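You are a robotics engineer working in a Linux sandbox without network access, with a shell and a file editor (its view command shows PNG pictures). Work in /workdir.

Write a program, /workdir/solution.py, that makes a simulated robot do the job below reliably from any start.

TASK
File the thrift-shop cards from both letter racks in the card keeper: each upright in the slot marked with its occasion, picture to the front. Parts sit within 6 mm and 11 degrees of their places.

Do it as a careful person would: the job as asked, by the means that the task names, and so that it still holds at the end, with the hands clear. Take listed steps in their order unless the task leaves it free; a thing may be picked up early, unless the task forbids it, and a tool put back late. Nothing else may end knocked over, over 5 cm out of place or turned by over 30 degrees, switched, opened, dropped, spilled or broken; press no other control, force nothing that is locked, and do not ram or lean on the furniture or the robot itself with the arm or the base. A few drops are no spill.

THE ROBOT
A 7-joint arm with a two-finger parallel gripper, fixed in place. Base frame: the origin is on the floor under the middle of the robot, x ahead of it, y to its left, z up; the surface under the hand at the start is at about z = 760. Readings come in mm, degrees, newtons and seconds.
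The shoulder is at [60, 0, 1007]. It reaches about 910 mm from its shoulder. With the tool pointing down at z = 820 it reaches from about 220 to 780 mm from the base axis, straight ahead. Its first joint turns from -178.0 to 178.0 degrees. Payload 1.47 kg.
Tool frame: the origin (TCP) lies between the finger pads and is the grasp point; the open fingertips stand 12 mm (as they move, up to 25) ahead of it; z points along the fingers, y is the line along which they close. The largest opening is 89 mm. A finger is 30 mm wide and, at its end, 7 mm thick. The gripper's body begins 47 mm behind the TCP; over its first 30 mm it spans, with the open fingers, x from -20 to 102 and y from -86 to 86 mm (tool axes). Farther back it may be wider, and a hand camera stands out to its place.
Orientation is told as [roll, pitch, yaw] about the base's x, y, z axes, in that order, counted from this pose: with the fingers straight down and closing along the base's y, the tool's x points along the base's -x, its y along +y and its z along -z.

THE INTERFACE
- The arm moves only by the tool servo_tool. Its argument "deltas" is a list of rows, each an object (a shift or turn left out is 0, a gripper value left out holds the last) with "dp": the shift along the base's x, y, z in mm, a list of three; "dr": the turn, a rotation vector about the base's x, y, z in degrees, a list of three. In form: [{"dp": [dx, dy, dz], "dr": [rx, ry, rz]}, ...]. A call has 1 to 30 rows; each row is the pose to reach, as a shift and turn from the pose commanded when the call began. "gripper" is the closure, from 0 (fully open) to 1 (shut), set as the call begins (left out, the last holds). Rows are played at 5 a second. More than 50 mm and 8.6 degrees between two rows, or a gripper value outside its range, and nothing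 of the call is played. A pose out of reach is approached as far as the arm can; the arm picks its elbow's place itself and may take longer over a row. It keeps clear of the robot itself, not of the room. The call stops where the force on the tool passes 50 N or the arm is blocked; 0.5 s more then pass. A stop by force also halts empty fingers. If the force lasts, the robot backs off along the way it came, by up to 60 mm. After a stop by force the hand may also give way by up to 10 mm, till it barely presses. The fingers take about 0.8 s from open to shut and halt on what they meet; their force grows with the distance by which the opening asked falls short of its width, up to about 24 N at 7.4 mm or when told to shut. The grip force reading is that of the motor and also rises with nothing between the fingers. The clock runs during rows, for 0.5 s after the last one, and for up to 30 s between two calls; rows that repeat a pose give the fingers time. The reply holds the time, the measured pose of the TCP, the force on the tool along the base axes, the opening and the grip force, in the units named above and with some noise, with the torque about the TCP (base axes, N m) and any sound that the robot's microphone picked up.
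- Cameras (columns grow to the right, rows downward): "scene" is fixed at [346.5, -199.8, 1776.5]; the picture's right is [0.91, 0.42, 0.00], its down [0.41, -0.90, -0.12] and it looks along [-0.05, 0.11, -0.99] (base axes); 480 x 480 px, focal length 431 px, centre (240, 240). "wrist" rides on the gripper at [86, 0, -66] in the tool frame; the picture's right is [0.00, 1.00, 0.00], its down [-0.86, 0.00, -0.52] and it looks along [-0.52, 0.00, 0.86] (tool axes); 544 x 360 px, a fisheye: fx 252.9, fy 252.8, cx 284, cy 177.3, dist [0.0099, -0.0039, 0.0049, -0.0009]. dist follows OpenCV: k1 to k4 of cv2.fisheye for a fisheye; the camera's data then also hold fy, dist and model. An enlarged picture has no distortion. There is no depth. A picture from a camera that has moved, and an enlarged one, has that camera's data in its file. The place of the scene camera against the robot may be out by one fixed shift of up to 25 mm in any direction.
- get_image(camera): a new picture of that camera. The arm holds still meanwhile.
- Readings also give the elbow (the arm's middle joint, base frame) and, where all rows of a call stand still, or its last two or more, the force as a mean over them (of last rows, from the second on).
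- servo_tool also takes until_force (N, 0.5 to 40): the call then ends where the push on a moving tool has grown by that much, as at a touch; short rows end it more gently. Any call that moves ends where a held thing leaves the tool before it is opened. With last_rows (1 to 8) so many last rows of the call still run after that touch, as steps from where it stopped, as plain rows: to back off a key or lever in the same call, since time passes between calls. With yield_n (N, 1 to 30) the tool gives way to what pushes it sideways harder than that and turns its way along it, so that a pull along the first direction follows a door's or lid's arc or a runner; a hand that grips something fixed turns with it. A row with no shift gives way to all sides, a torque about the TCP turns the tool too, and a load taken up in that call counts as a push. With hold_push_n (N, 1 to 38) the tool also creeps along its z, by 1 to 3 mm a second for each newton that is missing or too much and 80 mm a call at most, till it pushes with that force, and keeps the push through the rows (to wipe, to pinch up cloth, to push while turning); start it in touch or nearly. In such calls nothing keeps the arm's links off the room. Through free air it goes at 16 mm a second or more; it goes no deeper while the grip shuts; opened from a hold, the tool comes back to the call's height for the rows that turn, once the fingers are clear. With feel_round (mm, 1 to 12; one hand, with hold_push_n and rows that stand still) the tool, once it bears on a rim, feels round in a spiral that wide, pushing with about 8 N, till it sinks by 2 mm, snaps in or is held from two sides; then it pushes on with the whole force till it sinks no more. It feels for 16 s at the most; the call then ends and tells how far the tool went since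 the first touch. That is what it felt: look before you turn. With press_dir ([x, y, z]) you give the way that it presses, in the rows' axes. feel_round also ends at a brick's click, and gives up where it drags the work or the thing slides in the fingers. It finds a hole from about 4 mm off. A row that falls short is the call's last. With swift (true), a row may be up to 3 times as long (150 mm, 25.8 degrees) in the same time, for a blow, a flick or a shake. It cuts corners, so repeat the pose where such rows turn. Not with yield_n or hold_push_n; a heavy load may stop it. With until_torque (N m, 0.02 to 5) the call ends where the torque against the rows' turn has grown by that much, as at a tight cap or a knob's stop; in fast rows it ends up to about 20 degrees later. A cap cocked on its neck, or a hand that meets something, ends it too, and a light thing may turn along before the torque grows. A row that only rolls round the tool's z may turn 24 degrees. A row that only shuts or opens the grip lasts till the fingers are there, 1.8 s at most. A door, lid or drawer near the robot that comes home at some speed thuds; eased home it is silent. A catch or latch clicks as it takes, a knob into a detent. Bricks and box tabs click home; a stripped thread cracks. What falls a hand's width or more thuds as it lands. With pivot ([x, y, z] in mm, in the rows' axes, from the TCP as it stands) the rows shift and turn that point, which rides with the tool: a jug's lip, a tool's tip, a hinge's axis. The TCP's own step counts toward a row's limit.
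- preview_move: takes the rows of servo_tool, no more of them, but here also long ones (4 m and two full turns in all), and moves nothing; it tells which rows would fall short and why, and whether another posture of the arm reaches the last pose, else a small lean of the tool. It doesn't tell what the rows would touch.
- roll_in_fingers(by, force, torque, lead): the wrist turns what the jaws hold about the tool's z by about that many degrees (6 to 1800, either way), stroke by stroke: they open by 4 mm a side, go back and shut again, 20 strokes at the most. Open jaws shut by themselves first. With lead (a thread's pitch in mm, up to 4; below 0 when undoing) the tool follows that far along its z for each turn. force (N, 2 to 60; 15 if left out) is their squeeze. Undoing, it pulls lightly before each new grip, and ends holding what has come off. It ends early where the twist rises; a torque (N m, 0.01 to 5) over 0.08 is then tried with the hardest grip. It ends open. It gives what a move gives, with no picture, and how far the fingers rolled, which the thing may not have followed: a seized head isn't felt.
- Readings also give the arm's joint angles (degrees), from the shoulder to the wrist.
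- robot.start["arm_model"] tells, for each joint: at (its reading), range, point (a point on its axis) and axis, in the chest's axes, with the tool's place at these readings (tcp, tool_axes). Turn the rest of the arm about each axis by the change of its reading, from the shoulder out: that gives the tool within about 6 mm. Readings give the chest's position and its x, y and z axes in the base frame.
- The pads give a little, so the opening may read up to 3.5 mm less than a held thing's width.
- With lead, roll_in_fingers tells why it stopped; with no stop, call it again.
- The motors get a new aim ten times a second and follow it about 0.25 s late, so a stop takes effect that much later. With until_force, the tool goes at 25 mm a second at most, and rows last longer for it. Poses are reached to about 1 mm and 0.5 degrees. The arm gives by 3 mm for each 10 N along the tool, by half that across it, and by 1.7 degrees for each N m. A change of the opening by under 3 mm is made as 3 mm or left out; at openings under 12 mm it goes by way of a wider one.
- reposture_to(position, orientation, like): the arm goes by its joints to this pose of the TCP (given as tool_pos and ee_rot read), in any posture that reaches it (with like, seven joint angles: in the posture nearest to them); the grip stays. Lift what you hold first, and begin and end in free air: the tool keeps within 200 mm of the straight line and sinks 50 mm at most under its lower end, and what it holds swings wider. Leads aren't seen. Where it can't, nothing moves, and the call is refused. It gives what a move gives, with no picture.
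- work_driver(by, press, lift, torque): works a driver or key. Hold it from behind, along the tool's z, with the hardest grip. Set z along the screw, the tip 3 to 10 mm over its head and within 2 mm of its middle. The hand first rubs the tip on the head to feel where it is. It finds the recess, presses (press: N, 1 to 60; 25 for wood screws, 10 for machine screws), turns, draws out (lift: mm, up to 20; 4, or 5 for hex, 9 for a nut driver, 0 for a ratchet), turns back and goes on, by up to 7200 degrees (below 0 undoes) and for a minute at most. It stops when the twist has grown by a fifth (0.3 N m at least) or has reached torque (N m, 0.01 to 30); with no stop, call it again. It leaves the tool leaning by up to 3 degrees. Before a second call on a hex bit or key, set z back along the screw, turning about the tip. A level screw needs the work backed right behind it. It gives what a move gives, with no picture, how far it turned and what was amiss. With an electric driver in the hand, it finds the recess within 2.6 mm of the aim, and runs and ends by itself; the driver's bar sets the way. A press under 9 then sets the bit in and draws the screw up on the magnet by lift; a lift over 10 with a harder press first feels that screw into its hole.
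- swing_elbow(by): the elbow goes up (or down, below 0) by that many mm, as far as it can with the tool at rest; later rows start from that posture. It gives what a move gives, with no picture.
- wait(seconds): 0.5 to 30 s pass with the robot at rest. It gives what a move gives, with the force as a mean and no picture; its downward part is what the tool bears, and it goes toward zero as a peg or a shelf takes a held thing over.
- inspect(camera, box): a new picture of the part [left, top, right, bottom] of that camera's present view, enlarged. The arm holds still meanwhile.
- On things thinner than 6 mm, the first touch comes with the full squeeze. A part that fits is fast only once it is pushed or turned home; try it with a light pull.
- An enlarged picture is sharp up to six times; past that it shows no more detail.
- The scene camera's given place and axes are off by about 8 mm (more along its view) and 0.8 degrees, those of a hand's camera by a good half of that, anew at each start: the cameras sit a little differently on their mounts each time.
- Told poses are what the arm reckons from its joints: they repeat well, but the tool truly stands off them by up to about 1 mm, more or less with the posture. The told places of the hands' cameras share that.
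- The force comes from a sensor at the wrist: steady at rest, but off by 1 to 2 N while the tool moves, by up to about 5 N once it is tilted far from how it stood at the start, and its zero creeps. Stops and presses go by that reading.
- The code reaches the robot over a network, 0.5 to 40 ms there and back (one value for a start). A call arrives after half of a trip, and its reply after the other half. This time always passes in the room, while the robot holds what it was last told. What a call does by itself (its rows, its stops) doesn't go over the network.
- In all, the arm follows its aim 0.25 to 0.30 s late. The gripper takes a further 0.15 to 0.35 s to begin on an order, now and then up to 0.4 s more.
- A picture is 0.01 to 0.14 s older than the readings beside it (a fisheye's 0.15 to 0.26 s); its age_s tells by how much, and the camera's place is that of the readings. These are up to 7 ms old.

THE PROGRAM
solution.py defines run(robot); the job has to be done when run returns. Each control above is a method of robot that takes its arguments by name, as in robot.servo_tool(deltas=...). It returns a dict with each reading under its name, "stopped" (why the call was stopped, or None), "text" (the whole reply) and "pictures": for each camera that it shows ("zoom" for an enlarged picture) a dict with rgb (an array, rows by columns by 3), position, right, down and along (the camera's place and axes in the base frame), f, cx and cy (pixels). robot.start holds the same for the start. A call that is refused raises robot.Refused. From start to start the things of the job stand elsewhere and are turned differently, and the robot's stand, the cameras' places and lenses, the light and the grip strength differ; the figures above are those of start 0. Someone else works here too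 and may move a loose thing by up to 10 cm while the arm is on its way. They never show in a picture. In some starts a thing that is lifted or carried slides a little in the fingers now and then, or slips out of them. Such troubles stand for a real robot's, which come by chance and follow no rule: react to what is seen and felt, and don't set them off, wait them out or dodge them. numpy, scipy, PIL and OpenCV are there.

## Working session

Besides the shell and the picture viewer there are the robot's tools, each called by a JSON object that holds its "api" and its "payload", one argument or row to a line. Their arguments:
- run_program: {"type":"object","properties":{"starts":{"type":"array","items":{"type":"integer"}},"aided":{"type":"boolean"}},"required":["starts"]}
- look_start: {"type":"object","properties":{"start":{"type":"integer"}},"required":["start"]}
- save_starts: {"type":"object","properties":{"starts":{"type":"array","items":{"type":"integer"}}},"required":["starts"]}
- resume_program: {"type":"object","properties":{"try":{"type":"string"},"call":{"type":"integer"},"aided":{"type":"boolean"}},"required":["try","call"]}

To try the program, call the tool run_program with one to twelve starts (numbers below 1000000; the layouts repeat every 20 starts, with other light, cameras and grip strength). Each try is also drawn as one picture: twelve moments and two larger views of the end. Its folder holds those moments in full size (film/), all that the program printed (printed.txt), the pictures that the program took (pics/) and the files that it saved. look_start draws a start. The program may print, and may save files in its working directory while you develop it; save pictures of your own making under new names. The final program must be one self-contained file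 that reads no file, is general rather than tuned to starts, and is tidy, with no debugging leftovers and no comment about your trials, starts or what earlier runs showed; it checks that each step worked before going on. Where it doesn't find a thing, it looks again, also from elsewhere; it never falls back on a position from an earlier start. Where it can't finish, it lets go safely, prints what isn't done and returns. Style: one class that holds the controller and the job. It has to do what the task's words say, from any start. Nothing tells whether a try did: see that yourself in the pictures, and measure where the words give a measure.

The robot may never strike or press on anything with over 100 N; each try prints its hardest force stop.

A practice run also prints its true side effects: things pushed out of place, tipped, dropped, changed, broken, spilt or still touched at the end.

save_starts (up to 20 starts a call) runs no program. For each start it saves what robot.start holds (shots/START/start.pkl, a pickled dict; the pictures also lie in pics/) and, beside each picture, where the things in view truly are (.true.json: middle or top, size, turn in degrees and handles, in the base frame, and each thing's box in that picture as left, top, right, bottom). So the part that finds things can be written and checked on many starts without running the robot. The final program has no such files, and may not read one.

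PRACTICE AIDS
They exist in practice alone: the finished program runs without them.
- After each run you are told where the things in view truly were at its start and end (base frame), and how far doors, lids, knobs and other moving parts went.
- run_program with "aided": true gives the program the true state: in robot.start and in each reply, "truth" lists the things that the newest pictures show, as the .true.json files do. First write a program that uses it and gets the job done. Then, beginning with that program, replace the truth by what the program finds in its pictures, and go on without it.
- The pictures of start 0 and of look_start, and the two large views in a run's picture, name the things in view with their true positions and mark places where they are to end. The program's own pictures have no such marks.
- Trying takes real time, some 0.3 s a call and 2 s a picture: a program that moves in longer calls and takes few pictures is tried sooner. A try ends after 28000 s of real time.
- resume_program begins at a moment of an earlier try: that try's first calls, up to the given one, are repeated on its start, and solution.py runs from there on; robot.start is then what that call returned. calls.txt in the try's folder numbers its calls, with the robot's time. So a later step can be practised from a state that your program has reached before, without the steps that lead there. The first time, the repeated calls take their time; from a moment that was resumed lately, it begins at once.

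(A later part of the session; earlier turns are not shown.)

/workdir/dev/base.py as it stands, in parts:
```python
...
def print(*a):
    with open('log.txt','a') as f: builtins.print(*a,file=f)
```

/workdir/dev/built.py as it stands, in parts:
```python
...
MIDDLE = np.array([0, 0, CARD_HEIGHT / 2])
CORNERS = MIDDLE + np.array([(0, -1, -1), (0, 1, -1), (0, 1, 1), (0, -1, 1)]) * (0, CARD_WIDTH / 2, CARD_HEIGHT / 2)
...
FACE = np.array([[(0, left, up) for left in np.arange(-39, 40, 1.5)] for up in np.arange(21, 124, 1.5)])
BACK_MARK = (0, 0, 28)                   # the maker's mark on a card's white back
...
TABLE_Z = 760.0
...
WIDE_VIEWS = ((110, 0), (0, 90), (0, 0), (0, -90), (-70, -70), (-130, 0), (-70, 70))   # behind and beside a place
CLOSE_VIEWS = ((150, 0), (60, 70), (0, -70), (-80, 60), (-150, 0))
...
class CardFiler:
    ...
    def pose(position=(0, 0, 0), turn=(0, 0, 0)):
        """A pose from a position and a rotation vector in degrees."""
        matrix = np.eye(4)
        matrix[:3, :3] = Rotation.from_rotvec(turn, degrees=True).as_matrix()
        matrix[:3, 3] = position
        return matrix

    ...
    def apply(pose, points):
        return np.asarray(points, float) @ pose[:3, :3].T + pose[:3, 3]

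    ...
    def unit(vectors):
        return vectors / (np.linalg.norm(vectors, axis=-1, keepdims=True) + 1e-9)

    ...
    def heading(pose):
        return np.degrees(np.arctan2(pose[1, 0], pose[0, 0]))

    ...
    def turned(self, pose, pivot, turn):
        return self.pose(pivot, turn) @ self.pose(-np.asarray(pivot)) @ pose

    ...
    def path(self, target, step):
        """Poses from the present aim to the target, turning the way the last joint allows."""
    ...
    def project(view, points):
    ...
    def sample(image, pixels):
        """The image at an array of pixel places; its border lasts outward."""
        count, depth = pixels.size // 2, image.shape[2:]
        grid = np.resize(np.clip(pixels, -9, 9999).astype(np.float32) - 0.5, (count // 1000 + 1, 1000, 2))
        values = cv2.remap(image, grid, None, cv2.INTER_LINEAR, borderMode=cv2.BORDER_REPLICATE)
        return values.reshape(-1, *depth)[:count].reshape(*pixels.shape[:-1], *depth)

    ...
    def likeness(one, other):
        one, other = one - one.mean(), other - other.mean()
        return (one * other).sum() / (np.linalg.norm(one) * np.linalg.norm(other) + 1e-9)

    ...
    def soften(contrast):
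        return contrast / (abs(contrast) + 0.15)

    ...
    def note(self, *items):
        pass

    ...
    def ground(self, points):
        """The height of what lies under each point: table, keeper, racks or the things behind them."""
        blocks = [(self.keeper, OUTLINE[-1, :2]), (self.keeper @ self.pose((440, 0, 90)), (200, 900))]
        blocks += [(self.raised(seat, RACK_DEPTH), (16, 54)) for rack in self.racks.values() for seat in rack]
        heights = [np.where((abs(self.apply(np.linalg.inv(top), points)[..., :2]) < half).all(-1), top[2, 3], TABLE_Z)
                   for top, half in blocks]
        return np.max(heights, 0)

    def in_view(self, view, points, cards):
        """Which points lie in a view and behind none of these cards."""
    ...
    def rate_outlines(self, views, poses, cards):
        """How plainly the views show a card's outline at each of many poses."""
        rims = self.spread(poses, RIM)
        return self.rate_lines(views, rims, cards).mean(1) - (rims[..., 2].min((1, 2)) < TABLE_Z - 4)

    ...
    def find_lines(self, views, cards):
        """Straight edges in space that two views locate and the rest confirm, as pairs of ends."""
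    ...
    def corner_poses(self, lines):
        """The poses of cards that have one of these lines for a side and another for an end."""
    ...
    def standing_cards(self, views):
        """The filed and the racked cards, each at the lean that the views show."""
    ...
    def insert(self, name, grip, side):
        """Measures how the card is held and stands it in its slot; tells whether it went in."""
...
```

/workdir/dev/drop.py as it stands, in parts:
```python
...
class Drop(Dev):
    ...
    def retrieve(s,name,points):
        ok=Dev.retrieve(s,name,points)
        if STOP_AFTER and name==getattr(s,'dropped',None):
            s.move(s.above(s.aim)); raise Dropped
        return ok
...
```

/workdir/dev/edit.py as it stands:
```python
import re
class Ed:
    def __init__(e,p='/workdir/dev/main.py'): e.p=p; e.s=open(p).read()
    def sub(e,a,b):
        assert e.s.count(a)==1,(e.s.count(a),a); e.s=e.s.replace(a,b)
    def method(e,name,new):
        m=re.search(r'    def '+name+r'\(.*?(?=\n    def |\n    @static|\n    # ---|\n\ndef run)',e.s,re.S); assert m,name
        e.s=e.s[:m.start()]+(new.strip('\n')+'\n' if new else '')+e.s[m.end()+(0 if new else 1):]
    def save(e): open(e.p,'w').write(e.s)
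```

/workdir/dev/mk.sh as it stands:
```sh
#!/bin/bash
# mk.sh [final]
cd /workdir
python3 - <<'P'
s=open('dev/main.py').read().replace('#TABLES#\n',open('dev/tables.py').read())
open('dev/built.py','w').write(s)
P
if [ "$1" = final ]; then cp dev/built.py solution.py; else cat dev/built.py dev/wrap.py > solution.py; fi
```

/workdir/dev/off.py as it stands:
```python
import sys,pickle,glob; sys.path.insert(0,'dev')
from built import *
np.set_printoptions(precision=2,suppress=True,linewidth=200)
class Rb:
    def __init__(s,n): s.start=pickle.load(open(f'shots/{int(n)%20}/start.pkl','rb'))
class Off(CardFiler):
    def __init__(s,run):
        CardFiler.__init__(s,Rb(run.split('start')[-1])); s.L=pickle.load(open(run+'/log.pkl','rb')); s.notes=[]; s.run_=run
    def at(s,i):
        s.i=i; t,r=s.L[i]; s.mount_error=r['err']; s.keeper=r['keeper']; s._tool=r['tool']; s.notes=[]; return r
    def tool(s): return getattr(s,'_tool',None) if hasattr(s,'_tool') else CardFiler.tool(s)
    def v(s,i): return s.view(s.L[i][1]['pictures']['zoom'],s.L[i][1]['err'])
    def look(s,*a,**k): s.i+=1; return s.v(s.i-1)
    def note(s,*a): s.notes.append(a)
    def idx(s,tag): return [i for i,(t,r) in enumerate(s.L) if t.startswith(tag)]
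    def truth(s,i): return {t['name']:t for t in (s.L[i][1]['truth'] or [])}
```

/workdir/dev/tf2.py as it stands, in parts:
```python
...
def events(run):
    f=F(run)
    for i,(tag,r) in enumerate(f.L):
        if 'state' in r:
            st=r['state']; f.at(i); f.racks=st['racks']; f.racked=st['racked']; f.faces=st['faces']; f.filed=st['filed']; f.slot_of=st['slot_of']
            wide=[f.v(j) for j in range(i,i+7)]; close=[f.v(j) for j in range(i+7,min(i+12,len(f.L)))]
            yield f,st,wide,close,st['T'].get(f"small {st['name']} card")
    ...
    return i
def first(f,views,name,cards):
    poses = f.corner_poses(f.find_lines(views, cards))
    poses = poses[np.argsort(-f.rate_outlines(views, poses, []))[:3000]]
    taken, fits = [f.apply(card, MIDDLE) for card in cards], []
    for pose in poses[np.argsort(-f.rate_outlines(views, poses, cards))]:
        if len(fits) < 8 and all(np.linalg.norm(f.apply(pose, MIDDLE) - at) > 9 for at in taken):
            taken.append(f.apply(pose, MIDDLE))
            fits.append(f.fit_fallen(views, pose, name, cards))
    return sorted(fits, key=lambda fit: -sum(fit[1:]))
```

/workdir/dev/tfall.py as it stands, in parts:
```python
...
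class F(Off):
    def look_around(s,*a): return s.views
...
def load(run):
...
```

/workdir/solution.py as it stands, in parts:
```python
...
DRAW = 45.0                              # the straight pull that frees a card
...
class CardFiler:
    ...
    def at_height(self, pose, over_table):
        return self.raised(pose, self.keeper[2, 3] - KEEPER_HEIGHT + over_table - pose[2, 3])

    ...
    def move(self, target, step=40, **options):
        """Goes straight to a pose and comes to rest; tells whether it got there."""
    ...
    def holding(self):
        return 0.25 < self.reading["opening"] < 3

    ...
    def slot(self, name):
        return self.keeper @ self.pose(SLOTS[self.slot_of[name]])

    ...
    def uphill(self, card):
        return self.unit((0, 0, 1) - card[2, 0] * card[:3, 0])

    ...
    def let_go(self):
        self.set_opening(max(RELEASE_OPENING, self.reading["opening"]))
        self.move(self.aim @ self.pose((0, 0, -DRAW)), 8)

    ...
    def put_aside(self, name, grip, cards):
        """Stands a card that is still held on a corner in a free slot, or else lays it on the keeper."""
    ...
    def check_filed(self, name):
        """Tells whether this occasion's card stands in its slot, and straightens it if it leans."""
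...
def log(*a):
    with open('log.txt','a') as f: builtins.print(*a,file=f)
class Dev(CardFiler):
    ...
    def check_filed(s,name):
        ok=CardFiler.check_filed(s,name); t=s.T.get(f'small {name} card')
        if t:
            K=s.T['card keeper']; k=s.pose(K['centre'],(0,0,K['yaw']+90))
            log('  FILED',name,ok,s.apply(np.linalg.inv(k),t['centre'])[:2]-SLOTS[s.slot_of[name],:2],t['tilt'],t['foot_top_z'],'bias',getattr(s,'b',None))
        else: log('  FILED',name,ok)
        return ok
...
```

View /workdir/pics/m.png

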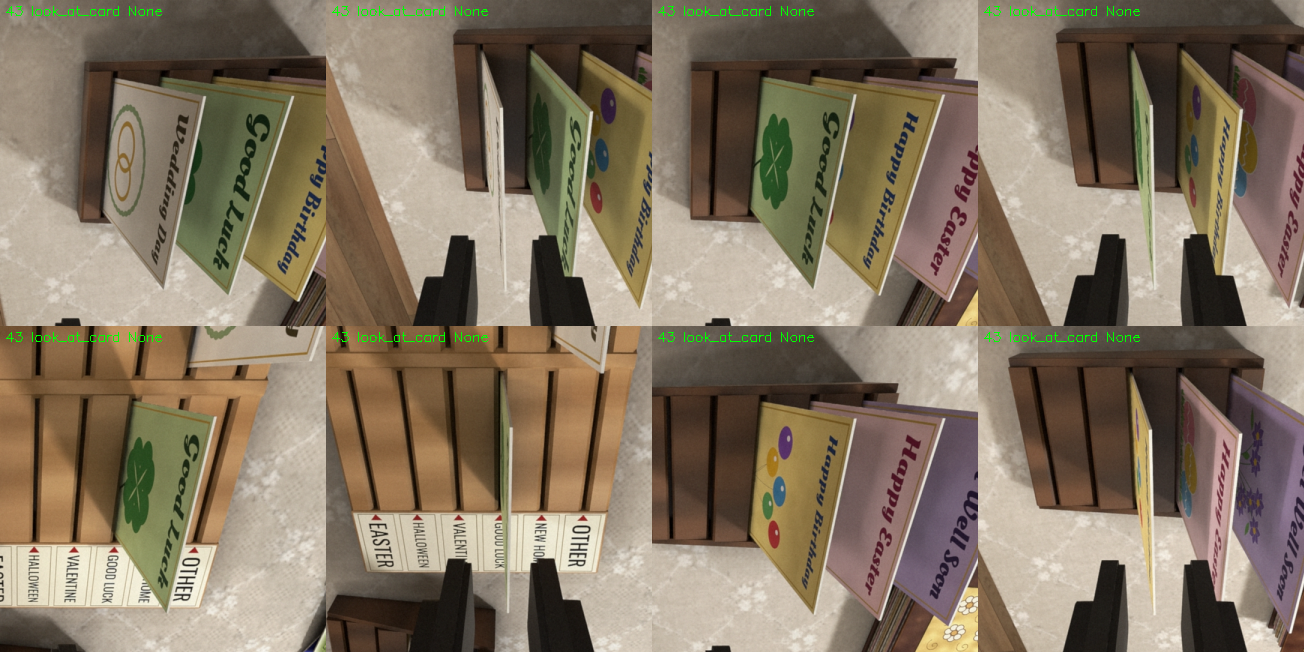

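```bash
cd /workdir
python3 - <<'P'
import sys; sys.path.insert(0,'dev')
from edit import Ed
e=Ed()
e.sub('''BACK_MARK = (0, 0, 28)                   # the maker's mark on a card's white back
''','''BACK_MARK = np.linalg.norm(FACE - (0, 0, 28), axis=2) < 5   # where a card's blank back has the maker's mark
''')
e.sub('''    @staticmethod
    def pattern(image):
        return cv2.GaussianBlur(image, (0, 0), 1.2) - cv2.GaussianBlur(image, (0, 0), 4)

''','')
e.method('print_on','''
    def print_on(self, view, card):
        return self.sample(view["level"], self.project(view, self.apply(card, FACE)))
''')
e.method('rate_print','''
    def rate_print(self, views, card, name, cards):
        """How well the views show this occasion's face, or a blank back with its mark, on a card."""
        points = self.apply(card, FACE)
        clear, total, weights = points[..., 2] > self.ground(points) - 4, 0, 0.05
        for view in views:
            slant = self.unit(self.apply(np.linalg.inv(card), view["pose"][:3, 3]) - MIDDLE)[0]
            seen = cv2.erode(np.float32(clear & self.in_view(view, points, cards)), np.ones((5, 5)))
            image = self.print_on(view, card)
            if slant < 0:
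                def pattern(face):
                    face = face * seen[..., None]
                    fine, coarse = (cv2.GaussianBlur(face, (0, 0), size) / (cv2.GaussianBlur(seen, (0, 0), size)
                                                                            + 1e-6)[..., None] for size in (1.2, 4))
                    return (fine - coarse)[seen > 0]

                share = seen.mean()
                score = self.likeness(pattern(image), pattern(self.faces[name])) if share > 0.1 else 0
            else:
                dots = cv2.morphologyEx(image.mean(2), cv2.MORPH_BLACKHAT, np.ones((5, 5))) * seen
                share = seen[BACK_MARK].mean() / 2
                score = self.soften(dots[BACK_MARK].max() - np.percentile(dots[~BACK_MARK], 98))
            weight = share * min(abs(slant), 0.4)
            total, weights = total + weight * score, weights + weight
        return total / weights

    def orient(self, views, card, name, cards):
        """Of the four poses that share a card's outline, the one that suits the print: its score and it."""
        poses = [card] + [card @ self.turned(np.eye(4), MIDDLE, turn) for turn in 180 * np.eye(3)]
        return max(((self.rate_print(views, pose, name, cards), pose) for pose in poses), key=lambda pair: pair[0])
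''')
e.method('fit_fallen','''
    def fit_fallen(self, views, card, name, cards):
        """Fits a pose to a card's outline and print: its score and it."""
        random = np.random.default_rng(0)
        for size in (2.5, 2, 1.5, 1, 0.7, 0.5, 0.3):
            steps = random.normal(0, size, (120, 6)) * (random.random((120, 6)) < 0.6)
            poses = np.array([card] + [card @ self.pose(MIDDLE + step[:3], step[3:]) @ self.pose(-MIDDLE)
                                       for step in steps])
            outlines = self.rate_outlines(views, poses, cards)
            card = poses[np.argmax(outlines)]
        match, card = self.orient(views, card, name, cards)
        self.note("fallen", self.apply(card, MIDDLE), outlines.max(), match)
        return outlines.max() + match, card
''')
e.method('find_fallen','''
    def fallen_guesses(self, views, name, cards):
        """The likeliest poses of a card other than the standing ones, each with its score."""
        poses = self.corner_poses(self.find_lines(views, cards))
        poses = poses[np.argsort(-self.rate_outlines(views, poses, []))[:5000]]
        outlines = self.rate_outlines(views, poses, cards)
        taken, guesses = [self.apply(card, MIDDLE) for card in cards], []
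        for index in np.argsort(-outlines):
            middle = self.apply(poses[index], MIDDLE)
            if len(guesses) < 50 and all(np.linalg.norm(middle - other) > 6 for other in taken):
                taken.append(middle)
                guesses.append((outlines[index] + self.orient(views, poses[index], name, cards)[0], index))
        return [self.fit_fallen(views, poses[index], name, cards) for _, index in sorted(guesses, reverse=True)[:5]]

    def find_fallen(self, name, point):
        """Looks for a card about a point: its pose and those of the standing cards, or None."""
        area = self.apply(self.pose((*point[:2], TABLE_Z + 70), (0, 0, self.heading(self.keeper))),
                          [(back, left, 0) for back in (-150, 150) for left in (-150, 150)])
        views = self.look_around(point, 260, area, WIDE_VIEWS)
        cards = self.standing_cards(views)
        for _, card in sorted(self.fallen_guesses(views, name, cards), key=lambda guess: -guess[0])[:2]:
            close = self.look_around(self.apply(card, MIDDLE), 160, self.apply(card, CORNERS), CLOSE_VIEWS)
            score, card = self.fit_fallen(close, card, name, cards)
            if score > 0.55:
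                return card, cards
        return None
''')
e.save()
P
bash dev/mk.sh
python3 - <<'P'
s=open('/workdir/dev/tf2.py').read()
s=s[:s.index('def first')]+'''
def face_of(f,name,upto):
    i=[i for i,(tag,r) in enumerate(f.L[:upto]) if r.get('found') and r['found'][1]==name][0]
    return f.print_on(f.v(i-1),f.L[i][1]['found'][0])
if __name__=='__main__':
  for run in sys.argv[1:]:
    if '011' in run:
        import tfall
        f,st,t=tfall.load(run); E=[(f,st,f.views,None,t)]
    else: E=itertools.islice(events(run),1)
    for f,st,wide,close,t in E:
        name=st['name']; f.faces[name]=face_of(f,name,9999); t0=time.time()
        cards=f.standing_cards(wide); f.notes=[]; G=sorted(f.fallen_guesses(wide,name,cards),key=lambda g:-g[0])
        c=G[0][1]
        print(run[5:],name,round(time.time()-t0),'tilt',round(np.degrees(np.arccos(c[2,2]))),t['tilt'],[(round(float(n[2]),2),round(float(n[3]),2),round(float(np.linalg.norm(n[1]-t['centre'])))) for n in sorted(f.notes,key=lambda n:-n[2]-n[3])],end=' ')
        if close: f.fit_fallen(close,c,name,cards); n=f.notes[-1]; print('close',round(n[2],2),round(n[3],2),n[1]-t['centre'],end='')
        print(flush=True)
'''
open('/workdir/dev/tf2.py','w').write(s)
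P
(python3 dev/tf2.py runs/014_* runs/011_start4[012] > /tmp/o1 2>&1 &  python3 dev/tf2.py runs/011_start4[3-9] runs/011_start5* > /tmp/o2 2>&1; wait); cat /tmp/o1 /tmp/o2
```

```text
014_start41 new home 21 tilt 91 90 [(0.42, 0.94, 1), (0.4, 0.94, 3), (0.27, 0.62, 151), (0.36, -0.02, 96), (0.26, 0.0, 168)] close 0.41 0.95 [-0.75  0.58  0.34]
014_start42 birthday 18 tilt 90 1 [(0.19, 0.63, 213), (0.19, 0.54, 170), (0.17, 0.56, 205), (0.21, 0.5, 223), (0.2, 0.21, 171)] close 0.0 0.0 [-105.34  178.45  -50.24]
014_start43 wedding 15 tilt 92 1 [(0.27, 0.61, 154), (0.38, 0.12, 50), (0.38, 0.09, 22), (0.26, 0.14, 189), (0.37, -0.05, 72)] close 0.06 0.78 [ -95.87 -113.92  -43.62]
014_start44 easter 15 tilt 93 19 [(0.25, 0.71, 84), (0.46, 0.48, 2), (0.29, 0.17, 107), (0.22, 0.22, 99), (0.24, 0.05, 273)] close 0.04 0.75 [ 21.    51.03 -64.72]
014_start45 wedding 15 tilt 9 9 [(0.43, 0.83, 1), (0.27, 0.77, 152), (0.41, 0.59, 89), (0.32, 0.59, 114), (0.28, 0.56, 108)] close 0.31 0.8 [-0.69 -0.49  0.9 ]
014_start49 easter 15 tilt 19 18 [(0.46, 0.84, 1), (0.43, 0.82, 2), (0.27, 0.55, 17), (0.33, 0.33, 78), (0.24, 0.23, 91)] close 0.34 0.72 [-0.77  0.19  0.67]
011_start40 new baby 17 tilt 93 6 [(0.24, 0.79, 112), (0.3, 0.39, 2), (0.24, 0.42, 88), (0.32, 0.29, 243), (0.28, -0.09, 68)] 
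011_start41 new home 21 tilt 90 90 [(0.43, 0.93, 2), (0.43, 0.93, 2), (0.27, 0.74, 113), (0.24, 0.74, 15), (0.27, 0.48, 137)] 
011_start42 birthday 17 tilt 90 9 [(0.17, 0.64, 211), (0.24, 0.51, 49), (0.25, 0.43, 266), (0.16, 0.4, 220), (0.26, 0.16, 232)] 
011_start43 birthday 14 tilt 112 112 [(0.54, 0.69, 2), (0.24, 0.8, 160), (0.21, 0.66, 67), (0.34, 0.39, 130), (0.3, 0.14, 133)] 
011_start44 easter 18 tilt 20 20 [(0.5, 0.5, 5), (0.5, 0.49, 5), (0.26, 0.61, 68), (0.24, 0.39, 28), (0.46, -0.02, 9)] 
011_start45 wedding 18 tilt 89 90 [(0.46, 0.61, 3), (0.35, 0.58, 170), (0.36, 0.2, 152), (0.27, 0.27, 157), (0.35, 0.13, 179)] 
011_start46 new baby 19 tilt 108 106 [(0.5, 0.69, 3), (0.26, 0.8, 159), (0.23, 0.8, 149), (0.3, 0.7, 31), (0.29, 0.49, 31)] 
011_start47 get-well 18 tilt 99 100 [(0.65, 0.73, 1), (0.65, 0.73, 2), (0.62, 0.71, 6), (0.46, 0.72, 3), (0.23, 0.83, 23)] 
011_start48 new home 13 tilt 4 4 [(0.36, 0.66, 3), (0.36, 0.61, 3), (0.42, 0.43, 19), (0.23, 0.18, 59), (0.24, 0.01, 45)] 
011_start49 easter 18 tilt 18 18 [(0.46, 0.9, 1), (0.45, 0.91, 2), (0.22, 0.72, 93), (0.2, 0.52, 101), (0.28, 0.39, 81)] 
011_start50 new home 12 tilt 97 97 [(0.64, 0.77, 2), (0.63, 0.76, 2), (0.32, 0.71, 37), (0.32, 0.71, 37), (0.31, 0.52, 152)] 
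011_start51 new home 15 tilt 91 90 [(0.41, 0.84, 1), (0.41, 0.83, 1), (0.28, 0.52, 16), (0.21, 0.56, 119), (0.24, 0.36, 48)] 
```

```bash
cd /workdir; python3 - <<'P'
import sys; sys.path.insert(0,'dev')
from edit import Ed
e=Ed()
e.sub('''                dots = cv2.morphologyEx(image.mean(2), cv2.MORPH_BLACKHAT, np.ones((5, 5))) * seen
                share = seen[BACK_MARK].mean() / 2
                score = self.soften(dots[BACK_MARK].max() - np.percentile(dots[~BACK_MARK], 98))
''','''                dots, specks = (cv2.morphologyEx(image, kind, np.ones((5, 5))).max(2) * seen
                                for kind in (cv2.MORPH_BLACKHAT, cv2.MORPH_TOPHAT))
                share = seen[BACK_MARK].mean() * seen.mean() / 2
                tint = np.ptp((image[..., 0] - image[..., 2])[seen > 0]) if share else 0
                score = self.soften(dots[BACK_MARK].max() - (dots + specks)[~BACK_MARK].max() - max(tint - 0.25, 0))
''')
e.sub("- 4, 0, 0.05","- 4, 0, 0.1")
e.save()
P
bash dev/mk.sh
(python3 dev/tf2.py runs/014_* runs/011_start4[012] > /tmp/o1 2>&1 &  python3 dev/tf2.py runs/011_start4[3-9] runs/011_start5* > /tmp/o2 2>&1; wait); cat /tmp/o1 /tmp/o2
```

```text
014_start41 new home 18 tilt 91 90 [(0.42, 0.92, 1), (0.4, 0.92, 3), (0.38, 0.14, 153), (0.28, 0.12, 159), (0.26, 0.0, 168)] close 0.41 0.93 [-0.75  0.58  0.34]
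014_start42 birthday 15 tilt 2 1 [(0.33, 0.28, 2), (0.33, 0.25, 2), (0.33, 0.24, 2), (0.18, 0.34, 54), (0.35, 0.01, 264)] close 0.23 0.45 [ 1.57 -2.02  0.39]
014_start43 wedding 19 tilt 1 1 [(0.32, 0.15, 2), (0.4, 0.01, 125), (0.26, 0.14, 189), (0.38, -0.0, 50), (0.38, -0.01, 22)] close 0.24 0.14 [ 0.87 -0.23  1.58]
014_start44 easter 14 tilt 19 19 [(0.46, 0.19, 2), (0.22, 0.22, 99), (0.29, 0.13, 262), (0.21, 0.2, 92), (0.25, 0.16, 136)] close 0.31 0.42 [0.19 1.08 1.4 ]
014_start45 wedding 15 tilt 9 9 [(0.43, 0.8, 1), (0.3, 0.3, 110), (0.25, 0.26, 99), (0.32, 0.13, 91), (0.37, 0.01, 101)] close 0.31 0.76 [-0.69 -0.49  0.9 ]
014_start49 easter 12 tilt 19 18 [(0.46, 0.82, 1), (0.21, 0.26, 262), (0.26, 0.18, 129), (0.28, 0.1, 121), (0.26, 0.11, 139)] close 0.34 0.68 [-0.77  0.19  0.67]
011_start40 new baby 15 tilt 6 6 [(0.3, 0.11, 2), (0.24, 0.16, 83), (0.26, 0.13, 88), (0.25, 0.13, 84), (0.24, 0.08, 88)] 
011_start41 new home 14 tilt 90 90 [(0.43, 0.91, 2), (0.43, 0.91, 2), (0.37, 0.1, 153), (0.33, 0.11, 87), (0.35, 0.03, 143)] 
011_start42 birthday 17 tilt 96 9 [(0.26, 0.16, 232), (0.28, 0.12, 2), (0.21, 0.17, 178), (0.2, 0.16, 177), (0.3, 0.03, 262)] 
011_start43 birthday 13 tilt 112 112 [(0.54, 0.67, 2), (0.27, 0.13, 154), (0.33, 0.04, 154), (0.33, 0.01, 140), (0.27, 0.01, 82)] 
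011_start44 easter 15 tilt 20 20 [(0.5, 0.11, 5), (0.5, 0.05, 5), (0.27, 0.13, 46), (0.26, 0.06, 77), (0.25, 0.06, 152)] 
011_start45 wedding 19 tilt 89 90 [(0.46, 0.05, 3), (0.32, 0.09, 171), (0.3, 0.1, 178), (0.29, -0.03, 157), (0.27, -0.08, 157)] 
011_start46 new baby 15 tilt 108 106 [(0.5, 0.68, 3), (0.49, 0.5, 4), (0.32, 0.26, 222), (0.26, 0.22, 169), (0.26, 0.08, 127)] 
011_start47 get-well 13 tilt 99 100 [(0.65, 0.71, 2), (0.65, 0.71, 2), (0.46, 0.7, 3), (0.31, 0.17, 23), (0.28, 0.15, 25)] 
011_start48 new home 12 tilt 4 4 [(0.36, 0.5, 3), (0.36, 0.46, 3), (0.34, 0.04, 33), (0.26, 0.11, 32), (0.28, -0.03, 10)] 
011_start49 easter 13 tilt 18 18 [(0.46, 0.88, 1), (0.45, 0.89, 2), (0.27, 0.15, 19), (0.22, 0.2, 85), (0.28, 0.1, 124)] 
011_start50 new home 11 tilt 97 97 [(0.64, 0.73, 2), (0.64, 0.72, 2), (0.63, 0.72, 2), (0.31, 0.51, 152), (0.39, 0.05, 123)] 
011_start51 new home 13 tilt 91 90 [(0.41, 0.82, 1), (0.41, 0.82, 1), (0.41, 0.81, 1), (0.39, 0.81, 4), (0.27, 0.19, 159)] 
```

```bash
cd /workdir; cat > /tmp/a.py <<'E'
import sys; sys.path.insert(0,'dev')
from tf2 import *
import tfall
out=[]
for run in ('runs/014_start43','runs/014_start42','runs/011_start45','runs/011_start44'):
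    if '011' in run: f,st,t=tfall.load(run); wide=f.views; close=wide[:5]
    else: f,st,wide,close,t=next(events(run))
    name=st['name']; f.faces[name]=face_of(f,name,9999)
    cards=f.standing_cards(wide); c=max(f.fallen_guesses(wide,name,cards),key=lambda g:g[0])[1]; c=f.fit_fallen(close,c,name,cards)[1]
    row=[]
    for v in close:
        row.append(cv2.resize(f.sample(v['rgb'],f.project(v,f.apply(c,FACE)))[::-1,::-1,::-1],None,fx=3,fy=3))
        print(round(f.rate_print([v],c,name,cards),2),end=' ')
    print()
    row.append(cv2.resize(np.exp(f.faces[name])[::-1,::-1,::-1]-10,None,fx=3,fy=3)); out.append(np.hstack(row))
cv2.imwrite('pics/m.png',np.vstack(out).clip(0,255).astype(np.uint8))
E
python3 /tmp/a.py
```

```text
-0.27 -0.34 -0.0 0.12 0.53 
0.0 0.0 -0.02 0.25 0.64 
0.04 0.04 0.07 0.06 0.02 
-0.06 0.07 0.3 -0.0 0.0 
```

View /workdir/pics/m.png

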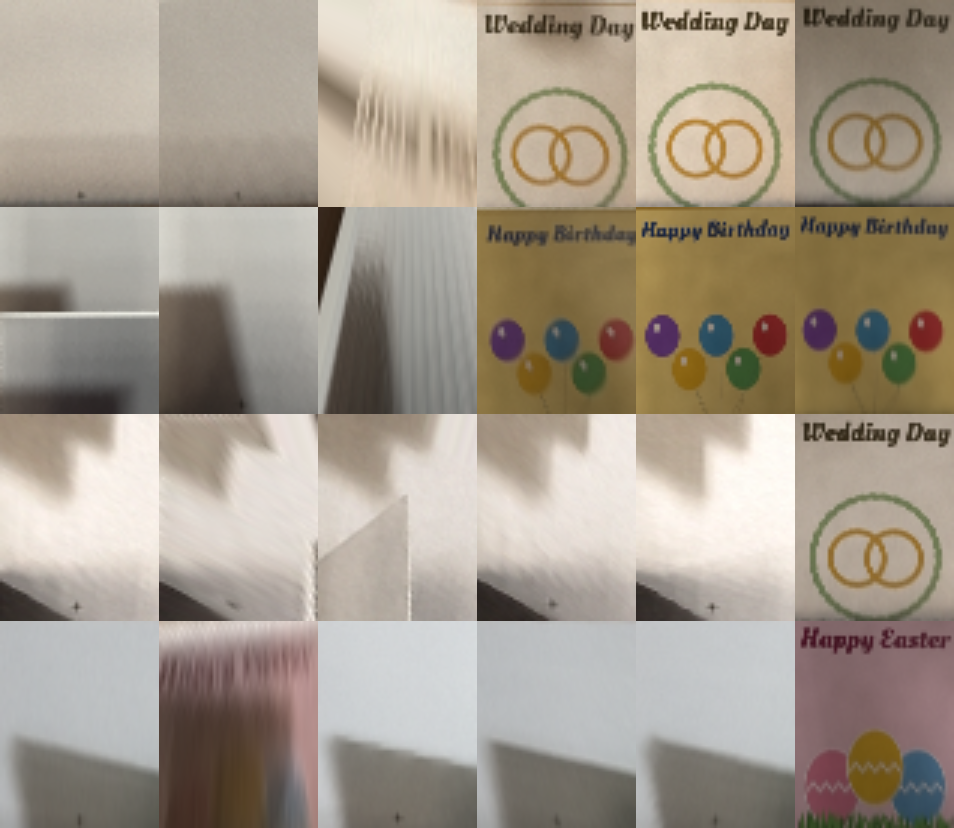

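```bash
cd /workdir; python3 - <<'P'
import sys; sys.path.insert(0,'dev')
from edit import Ed
e=Ed()
e.method('rate_print','''
    def rate_face(self, image, seen, name):
        """How like an occasion's face the seen part of a print is."""
        def pattern(face):
            fine, coarse = (cv2.GaussianBlur(face * seen, (0, 0), size)
                            / (cv2.GaussianBlur(seen, (0, 0), size)[..., None] + 1e-6) for size in (1.2, 4))
            return (fine - coarse) * seen

        padded = np.pad(pattern(image), ((2, 2), (2, 2), (0, 0)))
        return cv2.matchTemplate(padded, pattern(self.faces[name]), cv2.TM_CCORR_NORMED).max() - 0.1

    def rate_back(self, image, seen):
        """How like a blank back with its mark the seen part of a print is."""
        dark, light = (cv2.morphologyEx(image, kind, np.ones((5, 5))).max(2)
                       for kind in (cv2.MORPH_BLACKHAT, cv2.MORPH_TOPHAT))
        tints = np.percentile((image[..., 0] - image[..., 2])[seen], (2, 98))
        clutter = 2 * np.percentile((dark + light)[seen], 95) + max(tints[1] - tints[0] - 0.35, 0)
        return self.soften((dark * seen)[BACK_MARK].max() - clutter)

    def rate_print(self, views, card, name, cards):
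        """How well the views show this occasion's face, or a back, on a card."""
        points = self.apply(card, FACE)
        clear, total, weights = points[..., 2] > self.ground(points) - 4, 0, 0.1
        for view in views:
            slant = self.unit(self.apply(np.linalg.inv(card), view["pose"][:3, 3]) - MIDDLE)[0]
            seen = cv2.erode(np.float32(clear & self.in_view(view, points, cards)), np.ones((5, 5)))
            weight = min(abs(slant), 0.4) * seen.mean() * (1 if slant < 0 else seen[BACK_MARK].mean() / 2)
            if weight > 0.01:
                image = self.print_on(view, card)
                total += weight * (self.rate_face(image, seen[..., None], name) if slant < 0
                                   else self.rate_back(image, seen > 0))
                weights += weight
        return total / weights
''')
e.save()
P
bash dev/mk.sh
(python3 dev/tf2.py runs/014_* runs/011_start4[012] > /tmp/o1 2>&1 &  python3 dev/tf2.py runs/011_start4[3-9] runs/011_start5* > /tmp/o2 2>&1; wait); cat /tmp/o1 /tmp/o2
```

```text
014_start41 new home 17 tilt 91 90 [(0.42, 0.83, 1), (0.4, 0.82, 3), (0.38, 0.08, 153), (0.38, 0.05, 153), (0.26, 0.0, 168)] close 0.41 0.83 [-0.75  0.58  0.34]
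014_start42 birthday 17 tilt 2 1 [(0.32, 0.33, 2), (0.33, 0.31, 2), (0.33, 0.29, 2), (0.33, 0.28, 2), (0.18, 0.3, 54)] close 0.24 0.64 [ 1.59 -2.1   0.3 ]
014_start43 wedding 17 tilt 1 1 [(0.32, 0.45, 2), (0.26, 0.15, 189), (0.38, -0.02, 22), (0.34, 0.0, 88), (0.38, -0.05, 50)] close 0.24 0.59 [ 0.87 -0.23  1.58]
014_start44 easter 17 tilt 19 19 [(0.46, 0.42, 2), (0.21, 0.39, 92), (0.25, 0.23, 136), (0.29, 0.12, 262), (0.25, 0.13, 84)] close 0.31 0.6 [0.19 1.08 1.4 ]
014_start45 wedding 19 tilt 9 9 [(0.43, 0.74, 1), (0.42, 0.73, 1), (0.29, 0.32, 170), (0.3, 0.22, 110), (0.32, 0.11, 91)] close 0.31 0.67 [-0.69 -0.49  0.9 ]
014_start49 easter 14 tilt 19 18 [(0.46, 0.77, 1), (0.21, 0.33, 262), (0.26, 0.17, 129), (0.27, 0.05, 17), (0.24, 0.05, 99)] close 0.34 0.69 [-0.77  0.19  0.67]
011_start40 new baby 20 tilt 6 6 [(0.3, 0.4, 2), (0.26, 0.22, 88), (0.24, 0.2, 83), (0.24, 0.18, 88), (0.3, 0.1, 154)] 
011_start41 new home 22 tilt 90 90 [(0.43, 0.83, 2), (0.43, 0.83, 2), (0.26, 0.2, 157), (0.37, 0.07, 153), (0.35, 0.03, 143)] 
011_start42 birthday 19 tilt 9 9 [(0.28, 0.07, 2), (0.26, 0.09, 232), (0.18, 0.14, 247), (0.21, 0.08, 178), (0.22, 0.07, 164)] 
011_start43 birthday 18 tilt 112 112 [(0.54, 0.67, 2), (0.25, 0.13, 133), (0.27, 0.06, 154), (0.28, 0.03, 179), (0.35, -0.09, 117)] 
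011_start44 easter 20 tilt 20 20 [(0.5, 0.45, 5), (0.5, 0.43, 5), (0.24, 0.2, 28), (0.46, -0.05, 9), (0.25, 0.09, 152)] 
011_start45 wedding 24 tilt 89 90 [(0.46, 0.55, 3), (0.32, 0.02, 171), (0.3, 0.03, 178), (0.29, 0.03, 157), (0.27, 0.0, 157)] 
011_start46 new baby 19 tilt 108 106 [(0.5, 0.78, 3), (0.49, 0.75, 4), (0.32, 0.26, 222), (0.26, 0.23, 169), (0.26, 0.21, 127)] 
011_start47 get-well 17 tilt 99 100 [(0.65, 0.72, 1), (0.65, 0.71, 2), (0.65, 0.71, 2), (0.62, 0.69, 6), (0.46, 0.7, 3)] 
011_start48 new home 13 tilt 4 4 [(0.36, 0.63, 3), (0.36, 0.62, 3), (0.42, -0.02, 19), (0.28, 0.02, 10), (0.23, 0.06, 59)] 
011_start49 easter 18 tilt 17 18 [(0.45, 0.8, 2), (0.46, 0.79, 1), (0.2, 0.33, 105), (0.23, 0.28, 91), (0.27, 0.16, 19)] 
011_start50 new home 15 tilt 97 97 [(0.64, 0.74, 2), (0.63, 0.74, 2), (0.49, 0.73, 8), (0.32, 0.72, 37), (0.31, 0.44, 152)] 
011_start51 new home 20 tilt 91 90 [(0.41, 0.78, 1), (0.41, 0.78, 1), (0.41, 0.78, 1), (0.39, 0.78, 4), (0.19, 0.08, 41)] 
```

```bash
cd /workdir; python3 - <<'P'
import sys; sys.path.insert(0,'dev')
from edit import Ed
e=Ed()
e.sub("if score > 0.55:\n                return card, cards","if score > 0.65:\n                return card, cards")
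e.sub("drawn = self.holding() and self.move(self.pose(pull)","drawn = self.reading[\"opening\"] > 0.25 and self.move(self.pose(pull)")
e.sub("pull=DRAW * (np.eye(3)[2] if lying else self.uphill(seat)))","pull=2 * MIDDLE if lying else DRAW * self.uphill(seat))")
e.sub('''        if self.insert(name, grip, side) and self.check_filed(name):
            return True
        self.put_aside(name, grip, [self.slot(other) for other in self.filed])
        points = [self.aim[:3, 3], self.keeper[:3, 3], seat[:3, 3]]
        self.let_go()
        self.retrieve(name, points)
        return False
''','''        if not self.insert(name, grip, side):
            self.put_aside(name, grip, [self.slot(other) for other in self.filed])
        points = [self.aim[:3, 3], self.keeper[:3, 3], seat[:3, 3]]
        if self.check_filed(name):
            return True
        self.retrieve(name, points)
        return False
''')
e.sub('''        if self.holding():
            self.move(self.at_height(self.aim, 0), 5, until_force=2.5)
            self.let_go()
''','''        if self.holding():
            self.move(self.at_height(self.aim, 0), 5, until_force=2.5)
        self.let_go()
''')
e.save()
P
bash dev/mk.sh; cat dev/drop.py >> solution.py; python3 -c "import solution"
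cat > dev/rec.sh <<'E'
for r in "$@"; do echo "## $r"; sed -n '/^DROP\|left the tool\|PICK/,$p' $r/log.txt | grep -v "    fallen\|  fit \|  title\|  pinch\|  foot\|holderr\|  keeper\|^card\|  grip\|  rack\|  lean\|  hold" | sed 's/np.float64(\([0-9]*\.[0-9]\)[0-9]*)/\1/g; s/stopped in row//; s/; the commanded.*//; s/: the force on the tool changed by as much as was asked//' | cut -c1-170; done
E
```

```text
(no output)
```

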